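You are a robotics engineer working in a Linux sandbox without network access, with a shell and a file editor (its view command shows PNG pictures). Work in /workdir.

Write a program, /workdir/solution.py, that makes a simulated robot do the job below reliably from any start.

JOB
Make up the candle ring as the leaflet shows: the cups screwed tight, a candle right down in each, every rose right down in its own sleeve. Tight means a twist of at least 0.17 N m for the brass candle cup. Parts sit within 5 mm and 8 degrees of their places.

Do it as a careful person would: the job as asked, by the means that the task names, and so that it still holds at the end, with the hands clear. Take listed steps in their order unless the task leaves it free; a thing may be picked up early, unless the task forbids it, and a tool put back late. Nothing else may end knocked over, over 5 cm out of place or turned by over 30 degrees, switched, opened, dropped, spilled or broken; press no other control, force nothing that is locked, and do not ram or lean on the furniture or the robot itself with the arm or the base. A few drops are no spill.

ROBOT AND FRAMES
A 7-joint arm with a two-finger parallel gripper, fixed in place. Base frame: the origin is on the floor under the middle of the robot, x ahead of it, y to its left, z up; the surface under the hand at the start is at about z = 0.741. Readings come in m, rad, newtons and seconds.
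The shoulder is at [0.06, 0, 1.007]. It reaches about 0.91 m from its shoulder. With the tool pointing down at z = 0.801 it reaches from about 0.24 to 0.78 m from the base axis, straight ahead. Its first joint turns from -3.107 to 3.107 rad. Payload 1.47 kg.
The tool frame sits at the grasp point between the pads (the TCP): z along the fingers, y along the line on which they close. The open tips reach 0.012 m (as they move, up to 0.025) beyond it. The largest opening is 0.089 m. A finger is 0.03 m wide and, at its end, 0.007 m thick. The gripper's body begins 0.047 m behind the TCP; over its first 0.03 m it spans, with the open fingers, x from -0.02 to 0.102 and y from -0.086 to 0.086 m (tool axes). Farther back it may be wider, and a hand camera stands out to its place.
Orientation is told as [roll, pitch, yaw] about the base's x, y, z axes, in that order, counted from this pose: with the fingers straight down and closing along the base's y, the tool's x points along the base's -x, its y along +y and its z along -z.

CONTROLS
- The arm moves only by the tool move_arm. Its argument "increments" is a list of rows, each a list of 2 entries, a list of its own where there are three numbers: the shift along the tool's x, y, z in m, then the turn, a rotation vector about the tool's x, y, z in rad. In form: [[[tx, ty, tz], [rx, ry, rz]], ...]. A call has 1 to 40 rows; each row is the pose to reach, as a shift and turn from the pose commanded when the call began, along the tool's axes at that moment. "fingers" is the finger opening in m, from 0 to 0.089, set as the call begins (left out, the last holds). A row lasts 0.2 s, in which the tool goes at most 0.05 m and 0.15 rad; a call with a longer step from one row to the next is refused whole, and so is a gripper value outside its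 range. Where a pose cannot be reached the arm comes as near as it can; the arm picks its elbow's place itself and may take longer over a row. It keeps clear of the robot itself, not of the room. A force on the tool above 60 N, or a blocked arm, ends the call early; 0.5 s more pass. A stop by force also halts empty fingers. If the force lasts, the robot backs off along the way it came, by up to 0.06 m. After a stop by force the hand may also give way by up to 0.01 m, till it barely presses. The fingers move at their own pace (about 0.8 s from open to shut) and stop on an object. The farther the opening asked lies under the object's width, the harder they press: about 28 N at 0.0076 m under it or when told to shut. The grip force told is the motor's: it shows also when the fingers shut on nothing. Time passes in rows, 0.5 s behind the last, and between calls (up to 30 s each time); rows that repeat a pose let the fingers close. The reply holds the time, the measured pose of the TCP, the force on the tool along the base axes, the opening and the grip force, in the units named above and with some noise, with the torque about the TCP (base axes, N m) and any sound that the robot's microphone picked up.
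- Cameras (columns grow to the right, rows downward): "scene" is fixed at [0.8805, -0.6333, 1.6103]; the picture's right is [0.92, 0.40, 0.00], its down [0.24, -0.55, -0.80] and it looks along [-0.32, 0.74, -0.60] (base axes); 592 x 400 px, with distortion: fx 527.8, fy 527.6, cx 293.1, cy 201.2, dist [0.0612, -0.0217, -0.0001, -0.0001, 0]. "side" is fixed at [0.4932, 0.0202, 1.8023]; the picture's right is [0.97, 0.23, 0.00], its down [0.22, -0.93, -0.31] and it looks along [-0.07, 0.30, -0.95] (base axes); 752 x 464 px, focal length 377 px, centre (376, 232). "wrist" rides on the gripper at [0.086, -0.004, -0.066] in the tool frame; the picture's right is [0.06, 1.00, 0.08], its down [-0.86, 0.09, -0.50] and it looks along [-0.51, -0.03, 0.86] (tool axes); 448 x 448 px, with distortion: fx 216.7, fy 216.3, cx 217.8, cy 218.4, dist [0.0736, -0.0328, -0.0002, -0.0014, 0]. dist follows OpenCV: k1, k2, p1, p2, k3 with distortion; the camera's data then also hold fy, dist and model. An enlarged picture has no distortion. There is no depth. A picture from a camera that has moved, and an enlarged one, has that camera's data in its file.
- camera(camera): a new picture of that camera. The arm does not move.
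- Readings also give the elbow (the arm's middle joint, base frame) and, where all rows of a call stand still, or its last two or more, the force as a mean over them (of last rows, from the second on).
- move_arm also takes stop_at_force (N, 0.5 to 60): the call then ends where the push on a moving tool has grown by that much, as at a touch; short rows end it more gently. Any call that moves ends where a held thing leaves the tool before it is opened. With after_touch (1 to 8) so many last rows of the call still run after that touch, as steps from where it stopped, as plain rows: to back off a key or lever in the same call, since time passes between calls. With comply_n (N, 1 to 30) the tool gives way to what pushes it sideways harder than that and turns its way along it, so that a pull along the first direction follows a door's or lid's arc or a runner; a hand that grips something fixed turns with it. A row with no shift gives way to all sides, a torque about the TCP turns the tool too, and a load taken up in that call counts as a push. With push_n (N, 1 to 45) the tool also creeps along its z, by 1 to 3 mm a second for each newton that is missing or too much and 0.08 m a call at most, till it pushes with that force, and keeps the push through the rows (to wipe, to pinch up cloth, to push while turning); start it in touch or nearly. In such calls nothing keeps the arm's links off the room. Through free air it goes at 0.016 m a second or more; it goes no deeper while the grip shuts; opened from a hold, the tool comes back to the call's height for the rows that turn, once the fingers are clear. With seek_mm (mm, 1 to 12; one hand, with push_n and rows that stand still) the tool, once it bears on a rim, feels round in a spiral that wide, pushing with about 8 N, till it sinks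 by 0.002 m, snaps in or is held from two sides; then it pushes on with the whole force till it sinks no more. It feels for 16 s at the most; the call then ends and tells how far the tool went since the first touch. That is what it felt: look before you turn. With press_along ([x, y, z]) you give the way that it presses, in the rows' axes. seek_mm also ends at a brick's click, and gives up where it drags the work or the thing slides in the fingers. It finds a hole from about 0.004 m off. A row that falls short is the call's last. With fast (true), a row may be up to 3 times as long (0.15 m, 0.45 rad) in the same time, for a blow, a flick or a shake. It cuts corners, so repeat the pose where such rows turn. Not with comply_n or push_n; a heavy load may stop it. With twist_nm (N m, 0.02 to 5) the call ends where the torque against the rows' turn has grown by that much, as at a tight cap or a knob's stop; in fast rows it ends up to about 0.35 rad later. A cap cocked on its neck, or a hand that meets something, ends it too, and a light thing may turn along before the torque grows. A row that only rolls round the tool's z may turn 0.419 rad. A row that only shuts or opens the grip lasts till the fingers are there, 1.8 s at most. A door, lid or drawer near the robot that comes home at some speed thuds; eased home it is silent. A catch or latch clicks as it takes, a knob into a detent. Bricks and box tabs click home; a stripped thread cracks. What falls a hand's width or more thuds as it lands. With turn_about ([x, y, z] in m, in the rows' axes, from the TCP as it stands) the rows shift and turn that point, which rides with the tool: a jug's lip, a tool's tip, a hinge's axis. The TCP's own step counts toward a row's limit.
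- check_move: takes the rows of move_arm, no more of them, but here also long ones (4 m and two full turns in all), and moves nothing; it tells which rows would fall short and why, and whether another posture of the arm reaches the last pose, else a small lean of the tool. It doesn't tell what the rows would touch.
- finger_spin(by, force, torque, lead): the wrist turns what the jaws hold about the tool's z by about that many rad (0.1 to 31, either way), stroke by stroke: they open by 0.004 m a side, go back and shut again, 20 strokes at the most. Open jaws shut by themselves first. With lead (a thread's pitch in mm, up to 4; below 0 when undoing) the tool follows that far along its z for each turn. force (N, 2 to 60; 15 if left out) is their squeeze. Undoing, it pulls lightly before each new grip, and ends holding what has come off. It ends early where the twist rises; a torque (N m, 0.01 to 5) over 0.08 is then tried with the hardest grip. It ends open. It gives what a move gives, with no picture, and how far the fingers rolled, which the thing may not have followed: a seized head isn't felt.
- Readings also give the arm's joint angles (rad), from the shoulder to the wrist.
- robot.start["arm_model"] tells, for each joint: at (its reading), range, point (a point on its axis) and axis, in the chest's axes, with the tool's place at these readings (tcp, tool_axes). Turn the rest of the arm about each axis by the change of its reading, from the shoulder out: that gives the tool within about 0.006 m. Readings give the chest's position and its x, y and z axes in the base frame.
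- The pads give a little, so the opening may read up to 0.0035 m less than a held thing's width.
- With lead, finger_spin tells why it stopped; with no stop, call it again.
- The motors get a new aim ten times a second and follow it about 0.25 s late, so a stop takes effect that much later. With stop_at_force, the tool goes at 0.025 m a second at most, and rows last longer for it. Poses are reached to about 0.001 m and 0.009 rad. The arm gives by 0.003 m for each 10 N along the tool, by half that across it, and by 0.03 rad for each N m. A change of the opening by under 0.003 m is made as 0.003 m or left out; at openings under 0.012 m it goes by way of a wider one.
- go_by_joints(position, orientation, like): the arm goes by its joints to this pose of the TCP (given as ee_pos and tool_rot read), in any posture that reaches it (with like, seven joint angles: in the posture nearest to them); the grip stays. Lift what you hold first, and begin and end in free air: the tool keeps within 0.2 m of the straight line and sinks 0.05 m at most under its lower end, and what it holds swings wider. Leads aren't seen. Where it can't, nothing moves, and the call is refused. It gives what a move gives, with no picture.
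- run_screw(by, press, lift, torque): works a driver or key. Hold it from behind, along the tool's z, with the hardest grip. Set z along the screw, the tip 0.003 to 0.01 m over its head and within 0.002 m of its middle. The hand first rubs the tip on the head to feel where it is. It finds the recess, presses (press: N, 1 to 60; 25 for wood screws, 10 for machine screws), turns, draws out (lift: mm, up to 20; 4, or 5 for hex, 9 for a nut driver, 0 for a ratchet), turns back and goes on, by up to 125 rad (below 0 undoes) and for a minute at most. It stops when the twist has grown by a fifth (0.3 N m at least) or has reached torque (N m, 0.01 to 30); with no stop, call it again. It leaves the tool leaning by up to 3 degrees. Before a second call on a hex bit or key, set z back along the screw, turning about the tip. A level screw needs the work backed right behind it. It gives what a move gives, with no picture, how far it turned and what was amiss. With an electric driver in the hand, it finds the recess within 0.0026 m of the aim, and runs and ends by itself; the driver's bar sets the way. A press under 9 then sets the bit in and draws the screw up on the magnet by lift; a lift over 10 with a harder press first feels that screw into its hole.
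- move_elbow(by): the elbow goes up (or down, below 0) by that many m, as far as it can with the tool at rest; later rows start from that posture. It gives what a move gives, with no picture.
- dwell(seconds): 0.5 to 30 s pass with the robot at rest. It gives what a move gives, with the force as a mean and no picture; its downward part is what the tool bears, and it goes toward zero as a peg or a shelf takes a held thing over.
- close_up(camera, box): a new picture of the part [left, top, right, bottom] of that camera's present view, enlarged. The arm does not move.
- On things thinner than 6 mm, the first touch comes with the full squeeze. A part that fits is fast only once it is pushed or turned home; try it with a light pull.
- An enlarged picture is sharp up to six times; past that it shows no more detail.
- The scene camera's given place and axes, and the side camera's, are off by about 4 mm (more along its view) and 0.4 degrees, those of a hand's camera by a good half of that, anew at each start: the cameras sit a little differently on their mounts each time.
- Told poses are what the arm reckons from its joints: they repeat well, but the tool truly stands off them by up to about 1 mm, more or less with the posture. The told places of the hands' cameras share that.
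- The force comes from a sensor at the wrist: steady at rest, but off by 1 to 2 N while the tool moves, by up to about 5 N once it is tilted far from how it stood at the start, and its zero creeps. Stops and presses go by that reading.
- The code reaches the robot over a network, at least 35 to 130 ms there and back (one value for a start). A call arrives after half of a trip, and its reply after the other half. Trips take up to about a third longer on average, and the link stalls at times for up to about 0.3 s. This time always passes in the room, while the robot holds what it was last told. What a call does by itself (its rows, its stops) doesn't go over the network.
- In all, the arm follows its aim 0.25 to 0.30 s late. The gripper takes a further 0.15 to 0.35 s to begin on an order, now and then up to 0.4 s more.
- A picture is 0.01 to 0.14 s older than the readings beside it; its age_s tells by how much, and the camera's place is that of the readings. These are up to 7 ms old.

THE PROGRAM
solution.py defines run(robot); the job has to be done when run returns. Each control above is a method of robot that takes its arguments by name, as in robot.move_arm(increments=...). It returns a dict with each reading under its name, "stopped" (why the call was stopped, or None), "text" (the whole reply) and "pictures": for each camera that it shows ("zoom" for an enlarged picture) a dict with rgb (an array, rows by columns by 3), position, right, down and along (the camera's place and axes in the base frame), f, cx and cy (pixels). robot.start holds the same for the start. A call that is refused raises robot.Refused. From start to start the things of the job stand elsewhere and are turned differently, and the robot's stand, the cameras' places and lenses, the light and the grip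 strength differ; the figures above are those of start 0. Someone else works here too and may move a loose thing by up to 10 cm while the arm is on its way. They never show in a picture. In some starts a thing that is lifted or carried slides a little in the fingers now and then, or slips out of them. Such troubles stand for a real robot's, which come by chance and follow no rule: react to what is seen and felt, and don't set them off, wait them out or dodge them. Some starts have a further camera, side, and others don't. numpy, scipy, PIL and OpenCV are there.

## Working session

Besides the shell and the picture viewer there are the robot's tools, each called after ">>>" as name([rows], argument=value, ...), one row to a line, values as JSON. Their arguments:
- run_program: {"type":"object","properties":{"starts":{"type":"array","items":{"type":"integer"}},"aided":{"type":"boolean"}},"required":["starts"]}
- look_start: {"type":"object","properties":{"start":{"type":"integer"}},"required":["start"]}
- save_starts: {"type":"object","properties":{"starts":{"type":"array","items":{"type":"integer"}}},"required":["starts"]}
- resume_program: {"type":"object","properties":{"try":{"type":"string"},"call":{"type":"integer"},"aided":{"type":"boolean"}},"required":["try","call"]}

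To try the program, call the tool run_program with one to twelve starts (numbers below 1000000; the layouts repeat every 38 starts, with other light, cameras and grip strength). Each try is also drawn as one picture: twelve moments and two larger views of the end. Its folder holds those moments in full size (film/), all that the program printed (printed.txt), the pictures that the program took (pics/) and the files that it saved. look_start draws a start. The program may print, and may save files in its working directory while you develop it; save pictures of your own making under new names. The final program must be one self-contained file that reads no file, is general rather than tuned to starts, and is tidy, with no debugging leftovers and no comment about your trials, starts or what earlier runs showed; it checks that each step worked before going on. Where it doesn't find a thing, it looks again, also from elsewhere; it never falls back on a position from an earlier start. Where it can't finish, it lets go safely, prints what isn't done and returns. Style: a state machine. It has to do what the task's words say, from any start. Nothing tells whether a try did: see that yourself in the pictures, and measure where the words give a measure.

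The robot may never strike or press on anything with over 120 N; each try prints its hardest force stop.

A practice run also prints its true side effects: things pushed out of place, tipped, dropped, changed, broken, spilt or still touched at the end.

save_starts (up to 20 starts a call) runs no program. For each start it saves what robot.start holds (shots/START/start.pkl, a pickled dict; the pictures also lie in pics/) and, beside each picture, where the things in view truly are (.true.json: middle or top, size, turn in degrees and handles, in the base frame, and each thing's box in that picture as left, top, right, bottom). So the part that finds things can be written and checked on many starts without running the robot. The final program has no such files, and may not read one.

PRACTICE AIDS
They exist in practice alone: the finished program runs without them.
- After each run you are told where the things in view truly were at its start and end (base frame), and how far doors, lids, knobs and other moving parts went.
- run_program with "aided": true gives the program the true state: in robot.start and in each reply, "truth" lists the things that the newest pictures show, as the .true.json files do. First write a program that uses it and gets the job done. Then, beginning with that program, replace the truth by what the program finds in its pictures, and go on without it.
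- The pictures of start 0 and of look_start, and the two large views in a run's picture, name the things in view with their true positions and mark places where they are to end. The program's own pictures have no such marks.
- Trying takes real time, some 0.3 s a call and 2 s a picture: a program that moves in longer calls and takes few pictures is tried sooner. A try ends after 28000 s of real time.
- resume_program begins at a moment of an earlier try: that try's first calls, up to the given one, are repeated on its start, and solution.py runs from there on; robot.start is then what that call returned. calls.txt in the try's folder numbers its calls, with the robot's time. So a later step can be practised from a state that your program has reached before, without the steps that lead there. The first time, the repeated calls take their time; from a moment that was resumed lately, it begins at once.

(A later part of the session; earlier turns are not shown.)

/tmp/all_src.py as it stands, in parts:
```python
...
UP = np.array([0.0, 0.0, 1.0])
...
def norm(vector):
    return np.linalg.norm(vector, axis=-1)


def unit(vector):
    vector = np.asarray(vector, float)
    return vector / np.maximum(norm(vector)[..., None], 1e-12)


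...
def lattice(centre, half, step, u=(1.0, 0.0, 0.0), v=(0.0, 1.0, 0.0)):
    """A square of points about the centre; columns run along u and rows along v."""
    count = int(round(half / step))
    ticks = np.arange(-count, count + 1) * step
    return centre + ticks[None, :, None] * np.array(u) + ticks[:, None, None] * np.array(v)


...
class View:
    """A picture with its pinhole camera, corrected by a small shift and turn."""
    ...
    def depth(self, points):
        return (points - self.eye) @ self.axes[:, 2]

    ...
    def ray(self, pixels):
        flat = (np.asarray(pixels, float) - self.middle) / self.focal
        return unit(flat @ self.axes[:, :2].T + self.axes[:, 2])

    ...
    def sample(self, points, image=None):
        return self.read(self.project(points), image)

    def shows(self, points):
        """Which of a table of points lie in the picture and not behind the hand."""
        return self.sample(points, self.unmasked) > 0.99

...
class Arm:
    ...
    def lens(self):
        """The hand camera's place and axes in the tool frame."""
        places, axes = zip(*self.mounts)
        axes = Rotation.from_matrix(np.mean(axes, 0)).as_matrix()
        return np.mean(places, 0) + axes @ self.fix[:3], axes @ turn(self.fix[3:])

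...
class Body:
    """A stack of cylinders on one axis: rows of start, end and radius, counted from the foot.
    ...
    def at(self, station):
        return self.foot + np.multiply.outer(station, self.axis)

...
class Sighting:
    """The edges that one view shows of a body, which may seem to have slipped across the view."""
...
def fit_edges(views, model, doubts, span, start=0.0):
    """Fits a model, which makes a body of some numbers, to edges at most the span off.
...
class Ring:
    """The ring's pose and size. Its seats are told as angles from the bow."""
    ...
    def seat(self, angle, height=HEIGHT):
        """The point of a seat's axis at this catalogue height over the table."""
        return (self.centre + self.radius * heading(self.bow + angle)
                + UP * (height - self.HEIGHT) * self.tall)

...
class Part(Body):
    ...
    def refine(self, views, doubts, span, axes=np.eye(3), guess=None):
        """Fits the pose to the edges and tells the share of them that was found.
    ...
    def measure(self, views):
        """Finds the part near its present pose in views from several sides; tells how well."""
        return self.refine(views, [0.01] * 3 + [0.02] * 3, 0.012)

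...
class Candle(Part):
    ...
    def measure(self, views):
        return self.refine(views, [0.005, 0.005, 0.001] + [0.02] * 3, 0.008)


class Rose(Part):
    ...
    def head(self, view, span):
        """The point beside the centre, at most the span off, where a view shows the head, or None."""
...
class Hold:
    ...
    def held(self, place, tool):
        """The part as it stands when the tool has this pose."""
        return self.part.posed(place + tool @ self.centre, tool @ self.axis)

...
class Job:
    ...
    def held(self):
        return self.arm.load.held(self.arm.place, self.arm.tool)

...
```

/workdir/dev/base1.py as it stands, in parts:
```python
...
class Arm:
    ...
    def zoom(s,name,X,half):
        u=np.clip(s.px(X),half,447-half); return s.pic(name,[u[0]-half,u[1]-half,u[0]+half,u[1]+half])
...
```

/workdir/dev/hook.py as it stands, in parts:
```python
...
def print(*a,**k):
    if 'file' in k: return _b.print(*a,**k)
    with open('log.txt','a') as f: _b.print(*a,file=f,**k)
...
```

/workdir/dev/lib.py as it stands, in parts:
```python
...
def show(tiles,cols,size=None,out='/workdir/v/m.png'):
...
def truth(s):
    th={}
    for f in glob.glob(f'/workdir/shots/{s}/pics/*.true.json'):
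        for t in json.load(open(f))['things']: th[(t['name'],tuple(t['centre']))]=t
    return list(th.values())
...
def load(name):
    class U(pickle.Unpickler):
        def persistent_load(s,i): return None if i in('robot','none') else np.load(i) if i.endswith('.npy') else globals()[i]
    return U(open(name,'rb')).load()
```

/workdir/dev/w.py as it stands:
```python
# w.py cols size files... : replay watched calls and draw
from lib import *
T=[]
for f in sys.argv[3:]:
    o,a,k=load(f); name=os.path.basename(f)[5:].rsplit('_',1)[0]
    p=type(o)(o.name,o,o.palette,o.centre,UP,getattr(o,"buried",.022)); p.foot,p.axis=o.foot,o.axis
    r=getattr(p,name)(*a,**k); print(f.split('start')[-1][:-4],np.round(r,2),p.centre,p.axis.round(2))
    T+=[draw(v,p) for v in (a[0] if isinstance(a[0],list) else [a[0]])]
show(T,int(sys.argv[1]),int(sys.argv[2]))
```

View /workdir/v/m.png

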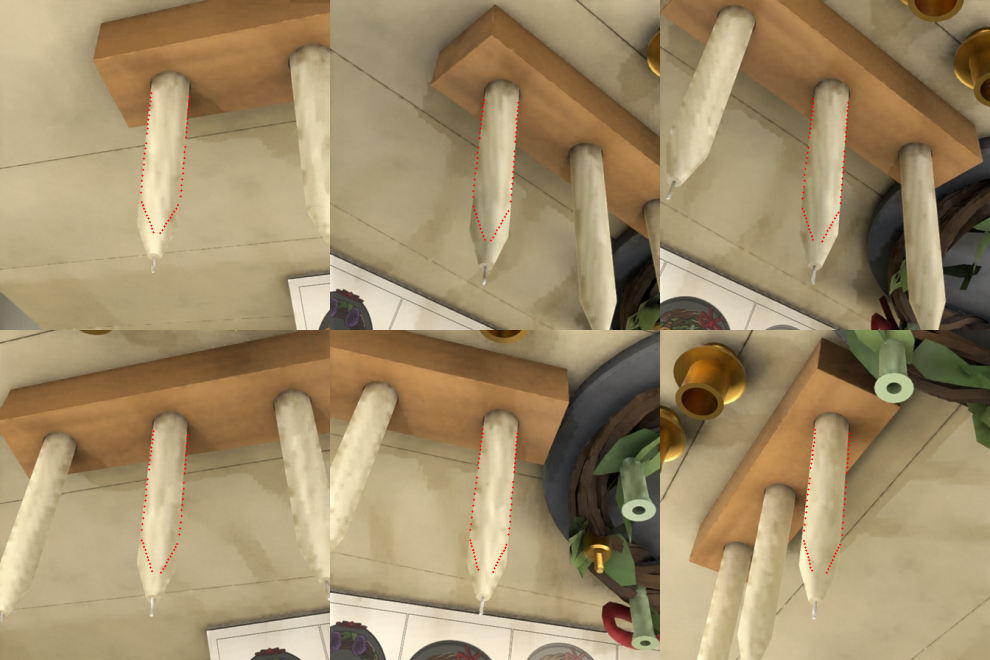

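```bash
cd /workdir/dev && sed -i 's/np.round(r,2)/np.round(float(r),2)/' w.py && R=../runs/017_start1/w; python w.py 4 400 $R/0264* $R/0270* $R/0287* $R/0293* $R/0313* $R/0319* $R/0305* $R/0329* $R/0098_measure_y* $R/0074*
```

```text
1/w/0264_measure_in_hand_pinkrose 1.0 [0.5947 0.2702 0.9646] [0.01 0.02 1.  ]
1/w/0270_measure_in_hand_pinkrose 0.96 [0.5945 0.2705 0.9458] [-0.02 -0.03  1.  ]
1/w/0287_measure_in_hand_pinkrose 1.0 [0.4947 0.3871 0.962 ] [-0.01 -0.01  1.  ]
1/w/0293_measure_in_hand_pinkrose 1.0 [0.4938 0.3885 0.9484] [0.01 0.02 1.  ]
1/w/0313_measure_in_hand_yellowrose 1.0 [0.5663 0.1942 0.966 ] [ 0.01 -0.04  1.  ]
1/w/0319_measure_in_hand_yellowrose 1.0 [0.5655 0.1945 0.9495] [ 0.   -0.03  1.  ]
1/w/0305_shows_in_yellowrose 1.0 [0.2052 0.2614 0.8549] [-0.  0.  1.]
1/w/0329_shows_in_yellowrose 0.0 [0.1653 0.3645 0.8547] [0.3  0.37 0.88]
1/w/0098_measure_yellowrose 0.6 [0.1653 0.3645 0.8547] [0.3  0.37 0.88]
1/w/0074_measure_candle 0.89 [0.7566 0.0263 0.8815] [ 0. -0.  1.]
```

View /workdir/v/m.png

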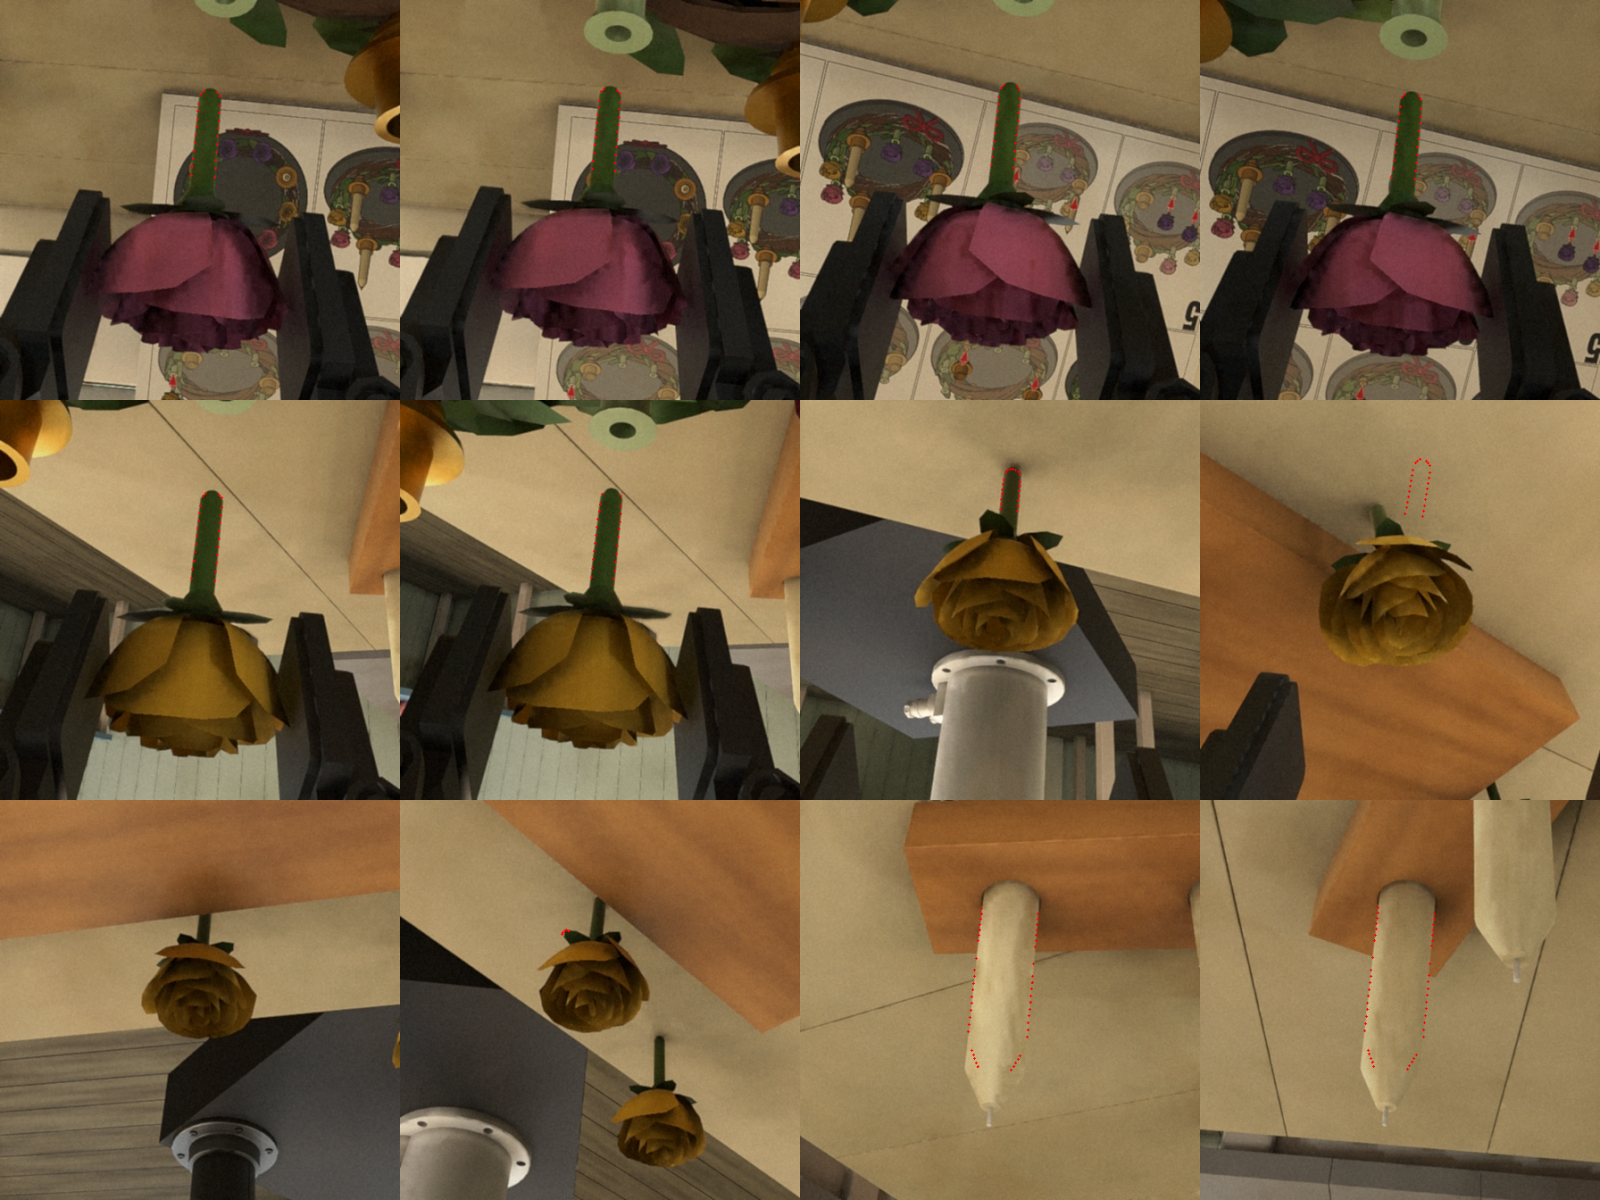

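```bash
cd /workdir && sed -n '140,215p' runs/017_start11/replies.txt | grep -v close_up | cut -c1-330 | sed "s/'press_along': \[[^]]*\], //; s/'//g" | awk 'NR<=16 || NR>=36'
```

```text
140 move_arm {rows: (1, [[-0.0003, 0.0006, 0.0002], [0.0, 0.0, 0.0]])} 211.2 [0.4816,0.167,0.8009] [0.003,0.004,-0.26] [0.1,0.0,-0.7] [0.0,0.01,-0.01] 0.0268 27.8
141 move_arm {rows: (1, [[0.0003, -0.0007, -0.0001], [0.0, 0.0, 0.0]])} 212.2 [0.4807,0.1658,0.8013] [0.003,0.004,-0.26] [-0.1,0.1,-0.8] [-0.03,-0.01,0.0] 0.0268 27.4
144 move_arm {stop_at_force: 4.0, rows: (4, [[0.0, 0.0032, 0.0159], [0.0036, 0.0015, 0.0]])} 214.2 [0.4821,0.1686,0.7852] [0.003,0.004,-0.26] [0.1,0.1,-0.7] [-0.01,0.02,0.0] 0.0268 27.7
145 move_arm {rows: (1, [[0.0007, -0.0, -0.0002], [0.0, 0.0, 0.0]])} 215.1 [0.4807,0.169,0.7857] [0.003,0.004,-0.26] [-0.1,0.1,-0.8] [-0.02,0.0,-0.01] 0.0268 27.8
146 move_arm {rows: (1, [[-0.0007, -0.0, 0.0003], [0.0, 0.0, 0.0]])} 216.0 [0.4818,0.1686,0.7857] [0.003,0.004,-0.262] [0.0,-0.1,-0.8] [0.01,0.01,-0.01] 0.0268 28.1
147 move_arm {rows: (1, [[0.0004, 0.0001, 0.0003], [0.0, 0.0, 0.0]])} 216.8 [0.4819,0.1689,0.7843] [0.003,0.004,-0.26] [0.1,-0.1,-0.8] [0.01,0.02,-0.01] 0.0268 27.9
148 move_arm {stop_at_force: 3, rows: (12, [[-0.0001, -0.0001, 0.0171], [0.0, 0.0, 0.0]])} 219.0 [0.4812,0.1687,0.7761] [0.003,0.004,-0.262] [-0.2,-0.3,0.2] [-0.04,0.03,-0.04] 0.0268 27.6 stopped in row 8: the force on the tool changed by as much as was asked; the commanded pose now lies on the rows line,as far along as the
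149 move_arm {turn_about: [0.0003, 0.0007, 0.0273], push_n: 3, twist_nm: 0.1, rows: (40, [[0.0, 0.0, 0.0], [-0.0208, -0.0156, 5.1999]])} 233.3 [0.4823,0.17,0.775] [0.005,0.005,0.824] [-1.5,-0.8,2.5] [-0.01,0.05,0.02] 0.0268 27.7
150 move_arm {fingers: 0.0395, rows: (1, [[0, 0, 0], [0, 0, 0]])} 234.8 [0.4823,0.1702,0.7741] [0.005,0.005,0.824] [-0.2,0.0,-0.2] [0.0,-0.03,0.0] 0.0387 0.1
151 move_arm {turn_about: [0.0012, 0.0003, 0.0253], rows: (40, [[0.0, 0.0, 0.0], [0.026, 0.026, -5.1999]])} 243.5 [0.4818,0.1683,0.7743] [0.001,0.0,-0.258] [0.0,0.1,-0.4] [-0.01,0.02,-0.01] 0.0387 0.0
152 move_arm {fingers: 0.0, rows: (1, [[0, 0, 0], [0, 0, 0]])} 244.8 [0.4821,0.1691,0.7747] [0.003,0.0,-0.258] [0.6,2.1,0.1] [0.06,0.0,0.01] 0.0268 27.7
153 move_arm {turn_about: [0.0011, 0.0001, 0.0259], push_n: 3, twist_nm: 0.1, rows: (40, [[0.0, 0.0, 0.0], [0.0, -0.0156, 5.2]])} 253.4 [0.4817,0.1696,0.7737] [0.003,-0.002,0.818] [0.4,0.5,3.1] [-0.03,0.03,0.03] 0.0268 28.3
154 move_arm {fingers: 0.0395, rows: (1, [[0, 0, 0], [0, 0, 0]])} 254.7 [0.4817,0.1695,0.7725] [0.007,0.0,0.822] [-0.1,0.2,-0.4] [-0.03,-0.01,-0.01] 0.0393 0.0
155 move_arm {turn_about: [0.0004, 0.0003, 0.0237], rows: (40, [[0.0, 0.0, 0.0], [-0.0, 0.0364, -5.1999]])} 263.4 [0.482,0.1695,0.7735] [0.002,-0.002,-0.262] [0.4,0.0,-0.3] [-0.01,0.07,0.0] 0.0393 0.2
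156 move_arm {fingers: 0.0, rows: (1, [[0, 0, 0], [0, 0, 0]])} 264.7 [0.482,0.1692,0.7735] [0.002,-0.002,-0.262] [0.0,-0.9,-0.2] [-0.04,0.05,-0.01] 0.0268 27.6
157 move_arm {turn_about: [0.0011, 0.0, 0.0247], push_n: 3, twist_nm: 0.1, rows: (40, [[0.0, 0.0, 0.0], [0.0104, -0.0104, 5.2]])} 276.9 [0.4814,0.1693,0.7726] [0.002,-0.004,0.824] [-1.4,-2.7,3.7] [-0.04,0.03,0.01] 0.0268 27.9
178 move_arm {stop_at_force: 4.0, rows: (12, [[-0.0005, 0.0003, 0.0597], [0.0013, 0.0026, -0.0004]])} 335.3 [0.5341,0.0702,0.7126] [0.002,0.0,-2.88] [-0.2,0.0,-0.2] [0.0,-0.02,0.0] 0.0468 0.0
179 move_arm {fingers: 0.0, rows: (1, [[0, 0, 0], [0, 0, 0]])} 336.8 [0.5343,0.0704,0.7125] [-0.005,0.004,-2.882] [0.2,0.0,-0.3] [-0.01,0.03,0.0] 0.0276 27.6
180 move_arm {rows: (8, [[0.0002, -0.0003, -0.06], [0.0, 0.0, 0.0]])} 339.1 [0.5336,0.0702,0.7728] [-0.005,0.004,-2.882] [0.1,0.0,-0.8] [0.0,0.03,0.0] 0.0276 27.6
181 go_by_joints {} 340.1 [0.5344,0.0715,0.8024] [-0.004,0.004,-2.88] [0.4,0.0,-0.6] [-0.01,0.06,-0.01] 0.0276 27.9
182 go_by_joints {} 344.6 [0.5755,0.3218,0.8318] [-0.007,0.005,-0.002] [0.3,-0.2,-0.9] [0.02,0.05,-0.01] 0.0276 27.8
184 move_arm {stop_at_force: 4.0, rows: (7, [[-0.0019, 0.0005, 0.0322], [-0.0004, -0.0002, -0.0]])} 346.8 [0.5769,0.3225,0.7995] [-0.007,0.005,0.0] [0.1,0.1,-0.8] [-0.03,0.02,-0.01] 0.0276 28.4
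185 move_arm {rows: (1, [[-0.0003, -0.0005, -0.0001], [0.0, 0.0, 0.0]])} 347.6 [0.5769,0.3224,0.7998] [-0.007,0.005,-0.002] [0.2,0.0,-0.7] [-0.02,0.03,-0.01] 0.0276 28.0
186 move_arm {rows: (1, [[-0.0003, -0.0004, 0.0002], [0.0, 0.0, 0.0]])} 348.5 [0.5777,0.3211,0.7998] [-0.007,0.005,-0.002] [0.0,0.0,-0.7] [-0.01,0.0,-0.01] 0.0276 27.8
187 move_arm {rows: (1, [[0.0005, 0.0009, 0.0002], [0.0, 0.0, 0.0]])} 349.4 [0.5769,0.3225,0.7994] [-0.007,0.005,0.0] [0.2,-0.3,-0.7] [0.03,0.03,-0.02] 0.0276 27.7
190 move_arm {stop_at_force: 4.0, rows: (3, [[-0.0008, -0.0018, 0.0148], [-0.0001, -0.0016, 0.0]])} 351.1 [0.5777,0.3204,0.7849] [-0.007,0.005,-0.002] [0.1,-0.1,-0.7] [-0.01,0.03,0.0] 0.0276 27.5
191 move_arm {rows: (1, [[0.0, 0.0002, 0.0003], [0.0, 0.0, 0.0]])} 351.9 [0.5777,0.3205,0.7853] [-0.007,0.005,-0.002] [0.2,0.0,-0.8] [-0.01,0.05,0.0] 0.0276 28.0
192 move_arm {rows: (1, [[0.0, 0.0001, 0.0007], [0.0, 0.0, 0.0]])} 352.8 [0.5778,0.3204,0.7841] [-0.007,0.005,-0.002] [0.2,0.1,-0.7] [-0.03,0.05,0.0] 0.0276 27.5
193 move_arm {rows: (1, [[0.0001, 0.0002, -0.0005], [0.0, 0.0, 0.0]])} 353.7 [0.5778,0.3204,0.7842] [-0.007,0.005,-0.002] [0.2,0.1,-0.7] [-0.03,0.05,0.0] 0.0276 27.6
194 move_arm {stop_at_force: 3, rows: (12, [[-0.0001, 0.0001, 0.0171], [0.0, 0.0, 0.0]])} 355.2 [0.5776,0.3203,0.7816] [-0.009,0.005,-0.002] [-0.3,-0.2,-0.3] [-0.08,0.07,-0.01] 0.0276 27.8 stopped in row 5: the force on the tool changed by as much as was asked; the commanded pose now lies on the rows line,as far along as th
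195 move_arm {push_n: 4, seek_mm: 5, rows: (6, [[0, 0, 0], [0, 0, 0]])} 361.8 [0.5749,0.3165,0.7756] [-0.002,-0.003,0.005] [0.8,0.9,0.8] [-0.02,0.02,0.0] 0.0276 28.2 the tool went since the first touch: [-0.0025,-0.0038,-0.0001] stopped in row 6: it sank and bears again,or is held fr
196 move_arm {turn_about: [-0.0011, 0.004, 0.0268], push_n: 3, twist_nm: 0.1, rows: (40, [[0.0, 0.0, 0.0], [0.0156, 0.0104, 5.2]])} 371.7 [0.5809,0.3194,0.7745] [-0.002,-0.01,1.087] [2.2,2.4,2.9] [0.12,0.09,0.02] 0.0276 27.9
197 move_arm {fingers: 0.0395, rows: (1, [[0, 0, 0], [0, 0, 0]])} 373.4 [0.5809,0.3193,0.7744] [-0.002,-0.01,1.084] [0.2,0.0,-0.2] [-0.01,0.05,0.0] 0.0395 0.0
198 move_arm {turn_about: [0.0016, 0.0049, 0.0255], rows: (40, [[0.0, 0.0, 0.0], [-0.052, -0.0104, -5.1997]])} 382.0 [0.5745,0.3171,0.7719] [-0.002,-0.007,0.012] [0.4,3.3,0.3] [0.1,0.03,-0.04] 0.04 1.9
199 move_arm {fingers: 0.0, rows: (1, [[0, 0, 0], [0, 0, 0]])} 383.5 [0.5741,0.317,0.7721] [0.003,-0.007,0.01] [-0.7,2.6,1.5] [0.1,0.01,-0.05] 0.0276 28.0
200 move_arm {turn_about: [-0.0018, 0.0033, 0.0233], push_n: 3, twist_nm: 0.1, rows: (40, [[0.0, 0.0, 0.0], [0.0364, -0.0156, 5.1998]])} 397.0 [0.5819,0.3139,0.7706] [-0.003,-0.007,1.086] [1.9,1.8,3.2] [-0.04,-0.04,0.01] 0.0273 27.8
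201 move_arm {fingers: 0.0395, rows: (1, [[0, 0, 0], [0, 0, 0]])} 398.7 [0.5818,0.3138,0.7705] [-0.003,-0.007,1.086] [0.3,0.1,-0.2] [-0.02,0.07,-0.01] 0.0393 0.2
202 move_arm {turn_about: [-0.003, 0.0082, 0.0217], rows: (40, [[0.0, 0.0, 0.0], [-0.0364, -0.0156, -5.1998]])} 407.4 [0.572,0.3134,0.7697] [-0.004,-0.01,0.01] [3.9,1.9,0.3] [0.01,0.0,-0.1] 0.0395 0.5
203 move_arm {fingers: 0.0, rows: (1, [[0, 0, 0], [0, 0, 0]])} 408.8 [0.5696,0.3143,0.7692] [-0.007,0.0,0.011] [-0.7,1.6,2.6] [0.04,0.07,-0.04] 0.0 22.7
204 move_arm {turn_about: [-0.0065, 0.0062, 0.0203], push_n: 3, twist_nm: 0.1, rows: (40, [[0.0, 0.0, 0.0], [0.0, 0.0364, 5.1999]])} 419.1 [0.5812,0.3094,0.7348] [-0.014,-0.005,1.084] [2.4,0.4,3.2] [0.0,0.12,0.0] 0.0 22.4
```

```bash
cd /workdir && grep -h "'fingers': 0.0," runs/017_start1/replies.txt runs/017_start11/replies.txt | awk '{print $1, $(NF-1), $NF}' | tr '\n' ';'; cd dev; python - <<'E'
from lib import *
for s in (1,11):
    print()
    for t in truth(s):
        if any(k in t['name'] for k in('cup','candle','rose')): print(s,t['name'],t['centre'],t['size'])
    j=load(sorted(glob.glob(f'../runs/017_start{s}/st/*pick*'))[0]); r=j.room.ring
    print(r.centre,r.table,r.wide,r.tall,j.arm.fix*1000)
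E
```

```text
128 0.0316 28.0;146 0.0316 27.9;150 0.0316 27.8;154 0.0316 27.9;171 0.0319 27.6;187 0.0312 28.1;191 0.0312 27.8;195 0.0319 28.0;212 0.0319 28.3;231 0.0316 27.6;235 0.0312 28.1;239 0.0312 27.9;259 0.0444 27.6;284 0.0451 27.6;308 0.0444 28.0;134 0.0268 27.8;152 0.0268 27.7;156 0.0268 27.6;160 0.0273 28.0;164 0.0273 27.8;179 0.0276 27.6;199 0.0276 28.0;203 0.0 22.7;
1 vine candle ring [0.474, 0.271, 0.837] [0.318, 0.322, 0.073]
1 cream taper candle [0.684, 0.181, 0.87] [0.023, 0.023, 0.118]
1 cream taper candle [0.721, 0.104, 0.87] [0.023, 0.023, 0.118]
1 cream taper candle [0.757, 0.027, 0.87] [0.023, 0.023, 0.118]
1 pink rose pick [0.046, 0.453, 0.834] [0.045, 0.045, 0.066]
1 yellow rose pick [0.164, 0.366, 0.834] [0.045, 0.045, 0.066]
1 purple rose pick [0.322, 0.632, 0.834] [0.045, 0.045, 0.066]
1 purple rose pick [0.106, 0.544, 0.834] [0.045, 0.045, 0.066]
1 yellow rose pick [0.206, 0.262, 0.834] [0.045, 0.045, 0.066]
1 pink rose pick [0.276, 0.524, 0.834] [0.045, 0.045, 0.066]
1 brass candle cup [0.444, 0.031, 0.819] [0.05, 0.05, 0.037]
1 brass candle cup [0.55, 0.005, 0.819] [0.05, 0.05, 0.037]
1 brass candle cup [0.653, -0.093, 0.819] [0.05, 0.05, 0.037]
[0.4748 0.2712 0.8731] 0.7996622637411843 1.2095878627167833 1.0200000000000002 [ 2.1452  0.2818 -4.4249 -2.2853 -0.8383  5.2363]

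11 vine candle ring [0.482, 0.27, 0.705] [0.272, 0.275, 0.078]
11 cream taper candle [0.695, 0.121, 0.74] [0.02, 0.02, 0.127]
11 cream taper candle [0.723, 0.054, 0.74] [0.02, 0.02, 0.127]
11 cream taper candle [0.752, -0.013, 0.74] [0.02, 0.02, 0.127]
11 pink rose pick [0.287, 0.677, 0.685] [0.039, 0.039, 0.071]
11 yellow rose pick [0.117, 0.481, 0.685] [0.039, 0.039, 0.071]
11 purple rose pick [0.433, 0.457, 0.685] [0.039, 0.039, 0.071]
11 purple rose pick [0.397, 0.589, 0.685] [0.039, 0.039, 0.071]
11 yellow rose pick [0.241, 0.319, 0.685] [0.039, 0.039, 0.071]
11 pink rose pick [0.195, 0.426, 0.685] [0.039, 0.039, 0.071]
11 brass candle cup [0.535, 0.07, 0.686] [0.043, 0.043, 0.04]
11 brass candle cup [0.501, -0.036, 0.686] [0.043, 0.043, 0.04]
11 brass candle cup [0.572, -0.045, 0.686] [0.043, 0.043, 0.04]
11 candle block [0.723, 0.054, 0.682] [0.214, 0.054, 0.032]
[0.4844 0.2707 0.7428] 0.6635820190436095 1.0464836694357442 1.1000000000000003 [ 1.0067 -0.4893  0.0497 -0.7987  2.904  -1.4781]
```

```bash
cd /workdir/dev && cat ../runs/017_start1/printed.txt | head; ls ../runs/017_start1/pics | tail -3; cat > t10.py <<'E'
from lib import *
def pics(run):
    out=[]
    for f in sorted(glob.glob(run+'/pics/*.png')):
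        j=json.load(open(f[:-4]+'.json')); out.append((f,j))
    return out
P=pics('../runs/017_start1'); print(len(P),P[-1])
E
python t10.py | cut -c1-900
```

```text
360_zoom.png
371_zoom.json
371_zoom.png
87 ('../runs/017_start1/pics/371_zoom.png', {'position': [0.1884, 0.2583, 0.9767], 'right': [-0.9639, -0.0767, 0.255], 'down': [0.1083, 0.7617, 0.6388], 'along': [-0.2433, 0.6434, -0.7259], 'f': 622.4, 'cx': 294.3, 'cy': 224.4, 'age_s': 0.039})
```

```bash
cd /workdir/dev && cat >> lib.py <<'E'
def pics(run,fix=np.zeros(6)):
    out={}
    for f in sorted(glob.glob(run+'/pics/*zoom.png')):
        j=json.load(open(f[:-4]+'.json')); j['rgb']=np.array(Image.open(f).convert('RGB')); out[int(os.path.basename(f).split('_')[0])]=View(j,fix)
    return out
def crop(v,p,half,px=200,body=None):
    u,w=v.axes[:,0],v.axes[:,1]; d=unit(p-v.eye); u=unit(u-d*(u@d)); w=np.cross(d,u)
    g=lattice(p,half,2*half/px,u,w); im=np.ascontiguousarray(v.sample(g).astype('uint8'))
    if body is not None:
        r=v.ray(Sighting(v,body).pixels); q=v.eye+r*(norm(p-v.eye)/(r@d))[:,None]-p
        for a in np.c_[q@u,q@w]/(2*half/px)+px/2: cv2.circle(im,np.int32(a*16),10,(255,0,0),-1,shift=4)
    return im
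E
cat > t10.py <<'E'
from lib import *
T=[]
for s in (1,11):
    j=load(sorted(glob.glob(f'../runs/017_start{s}/st/*pick*'))[0]); r=j.room.ring
    V=pics(f'../runs/017_start{s}',j.arm.fix); n=0
    for k,v in V.items():
        for a in Ring.STUDS:
            p=r.seat(a,0.057)
            if v.shows(p[None,None])[0,0] and v.focal/v.depth(p)>2000 and n<12 and k<240: T.append(crop(v,p,0.02)); n+=1
show(T,8)
E
python t10.py
```

```text
(no output)
```

View /workdir/v/m.png

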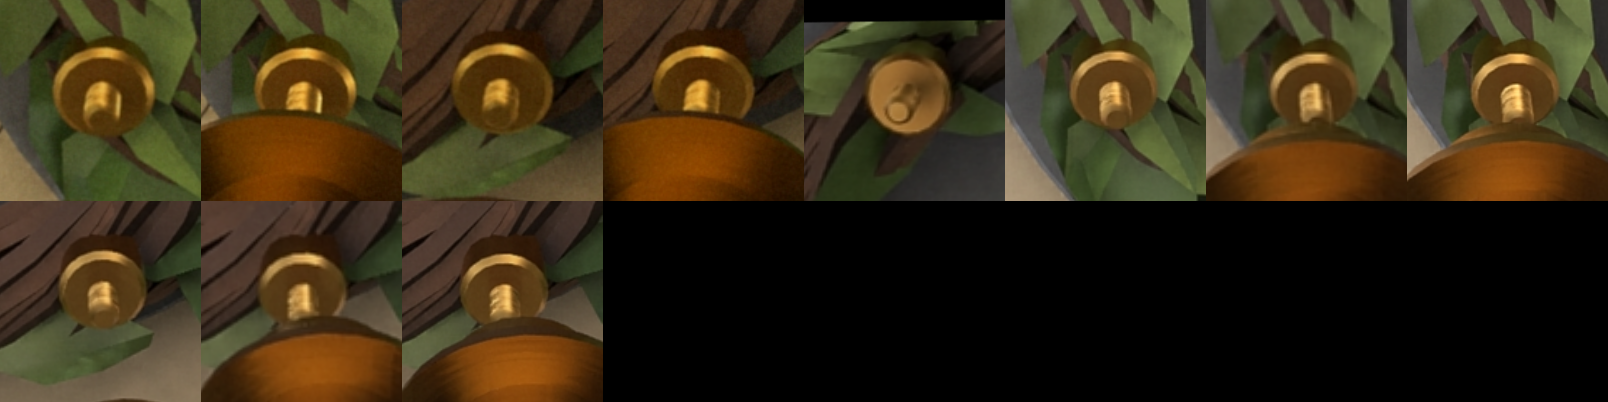

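```bash
cd /workdir/dev && cat > t10.py <<'E'
from lib import *
T=[]
for s in (1,11):
    j=load(sorted(glob.glob(f'../runs/017_start{s}/st/*pick*'))[0]); r=j.room.ring
    V=pics(f'../runs/017_start{s}',j.arm.fix)
    cal=[v for k,v in V.items() if abs(norm(v.eye-r.centre)-0.29)<0.03 and k<45]
    print(len(cal))
    for a in Ring.STUDS:
        def model(n):
            R,R2,P=(0.0083+n[3])*r.wide,(0.0072+n[4])*r.wide,(0.003+n[5])*r.wide; t=r.tall
            return Body(r.seat(a,0.055)+n[:3],UP,[(-.006*t,-0.001*t,R),(0,0.009*t,P)],[(-0.001*t,R),(0,R2)],[(0,P,0.008*t,P)])
        n,sh=fit_edges(cal,model,[.003]*3+[.0005]*3,0.003); print(s,(n*1000).round(2),round(sh,2))
        T+=[crop(v,r.seat(a,0.057),0.016,body=model(n)) for v in cal[1:3]]
    for f in sorted(glob.glob(f'../runs/017_start{s}/w/*measure_candle*'))[:2]:
        o,a,k=load(f); o.measure(a[0]); t,w=o.tall,o.wide
        def model(n):
            return Body(o.foot+[n[0],n[1],0],UP,[],[((0.1155+n[3])*t,(0.003+n[5])*w)],[(0.024*t,(0.0098+n[6])*w,0.06*t,(0.0094+n[7])*w),(0.06*t,(0.0094+n[7])*w,(0.1+n[2])*t,(0.0088+n[4])*w),((0.1+n[2])*t,(0.0088+n[4])*w,(0.1155+n[3])*t,(0.003+n[5])*w)])
        n,sh=fit_edges(a[0],model,[.002]*2+[.004]*2+[.0007]*4,0.003); print('candle',(n*1000).round(2),round(sh,2),(o.foot[2]-r.table)/t)
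        T+=[crop(v,o.at(0.095*t),0.03,body=model(n)) for v in a[0][:1]]
show(T,8)
E
python t10.py
```

```text
8
1 [ 0.12 -0.05 -0.65  0.21  0.08  0.05] 0.63
1 [-0.01  0.16 -0.8   0.35 -0.22 -0.14] 0.63
1 [ 0.03  0.26 -0.31  0.34  0.01  0.03] 0.65
candle [ 0.08 -0.75  2.53  0.5  -0.15 -0.12  0.04 -0.11] 0.93 0.01028028985818493
candle [ 0.63  0.05  3.54  1.45 -0.12 -0.13  0.04 -0.09] 0.95 0.00982087210136262
8
11 [-0.11  0.09 -0.54  0.15  0.23 -0.12] 0.7
11 [-0.03  0.03 -0.57  0.29 -0.14 -0.23] 0.69
11 [ 0.03 -0.02 -0.92  0.18  0.21 -0.06] 0.67
candle [-0.89  0.41  4.26  2.73 -0.18 -0.19 -0.03 -0.1 ] 0.95 0.010440914602358436
candle [-1.75 -1.09  5.69  1.53 -0.31  0.91 -0.08 -0.16] 0.77 0.009563639337724484
```

View /workdir/v/m.png

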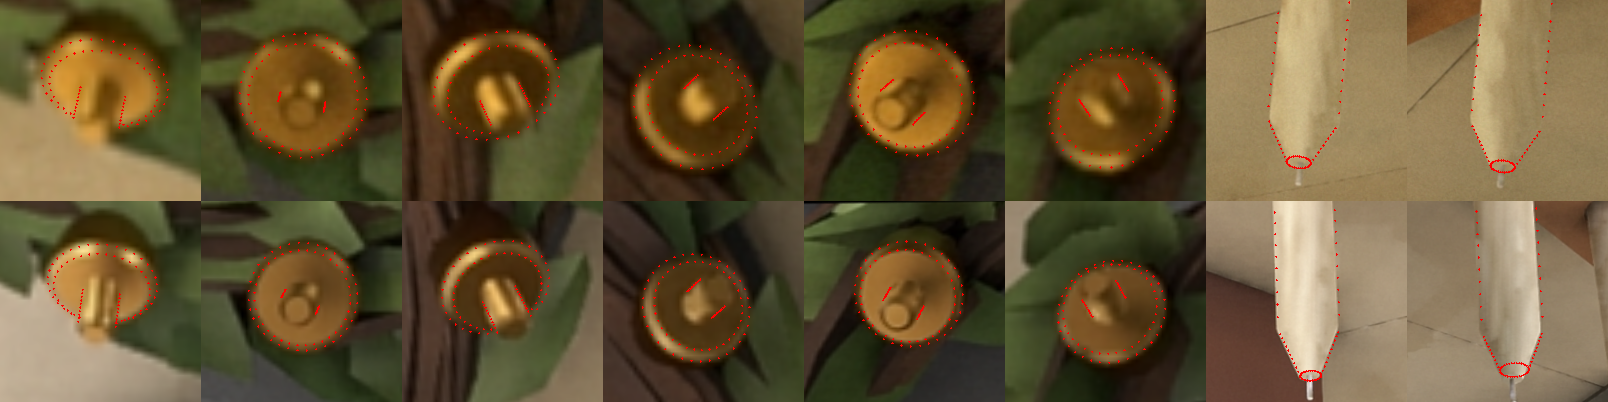

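```bash
cd /workdir/dev && cat > t10.py <<'E'
from lib import *
R='../runs/017_start1'
for st,fs in (('0260',('0264','0270')),('0285',('0287','0293')),('0309',('0313','0319'))):
    j=load(f'{R}/st/{st}_carry.pkl'); hold=j.arm.load; lens=j.arm.lens
    for f in fs:
        o,(v,tool),k=load(glob.glob(f'{R}/w/{f}*')[0])
        place=v.eye-tool@lens[0]; p0=hold.held(place,tool); ray=unit(p0.foot-v.eye); B=np.array([ray,tool[:,1],np.cross(ray,tool[:,1])])
        h=p0.head(v,0.012); out=[f,'head',(B@(h-p0.centre)*1000).round(1)]
        for d in ([.001,.001,.001,.04,.02,.04],[.003,.001,.003,.04,.15,.04]):
            p=copy.copy(p0); sh=p.refine([v],d,0.008,tool); out+=[round(sh,2),(B@(p.foot-p0.foot)*1000).round(1)]
        print(*out,B[2].round(2))
E
python t10.py
```

```text
0264 head [ 1.3  0.5 -3.2] 0.96 [-1.  -0.  -0.2] 1.0 [-7.4  0.  -0.1] [0.38 0.37 0.85]
0270 head [ 1.3  0.1 -3.1] 0.96 [-0.9  0.  -0.3] 1.0 [-7.2  0.  -0.2] [0.37 0.35 0.86]
0287 head [ 1.8  0.1 -4.3] 1.0 [-1.8  0.1 -1.9] 1.0 [-7.8  0.1 -1.8] [0.27 0.47 0.84]
0293 head [ 1.7  0.1 -4.1] 1.0 [-1.7  0.1 -1.9] 1.0 [-6.9  0.1 -1.9] [0.27 0.47 0.84]
0313 head [ 0.8 -0.1 -2. ] 1.0 [-1.2  0.3  0.1] 1.0 [-9.3  0.3  0.2] [ 0.14 -0.52  0.85]
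0319 head [ 0.8 -0.2 -2. ] 1.0 [-1.2  0.3  0.1] 1.0 [-9.3  0.3  0.1] [ 0.13 -0.49  0.86]
```

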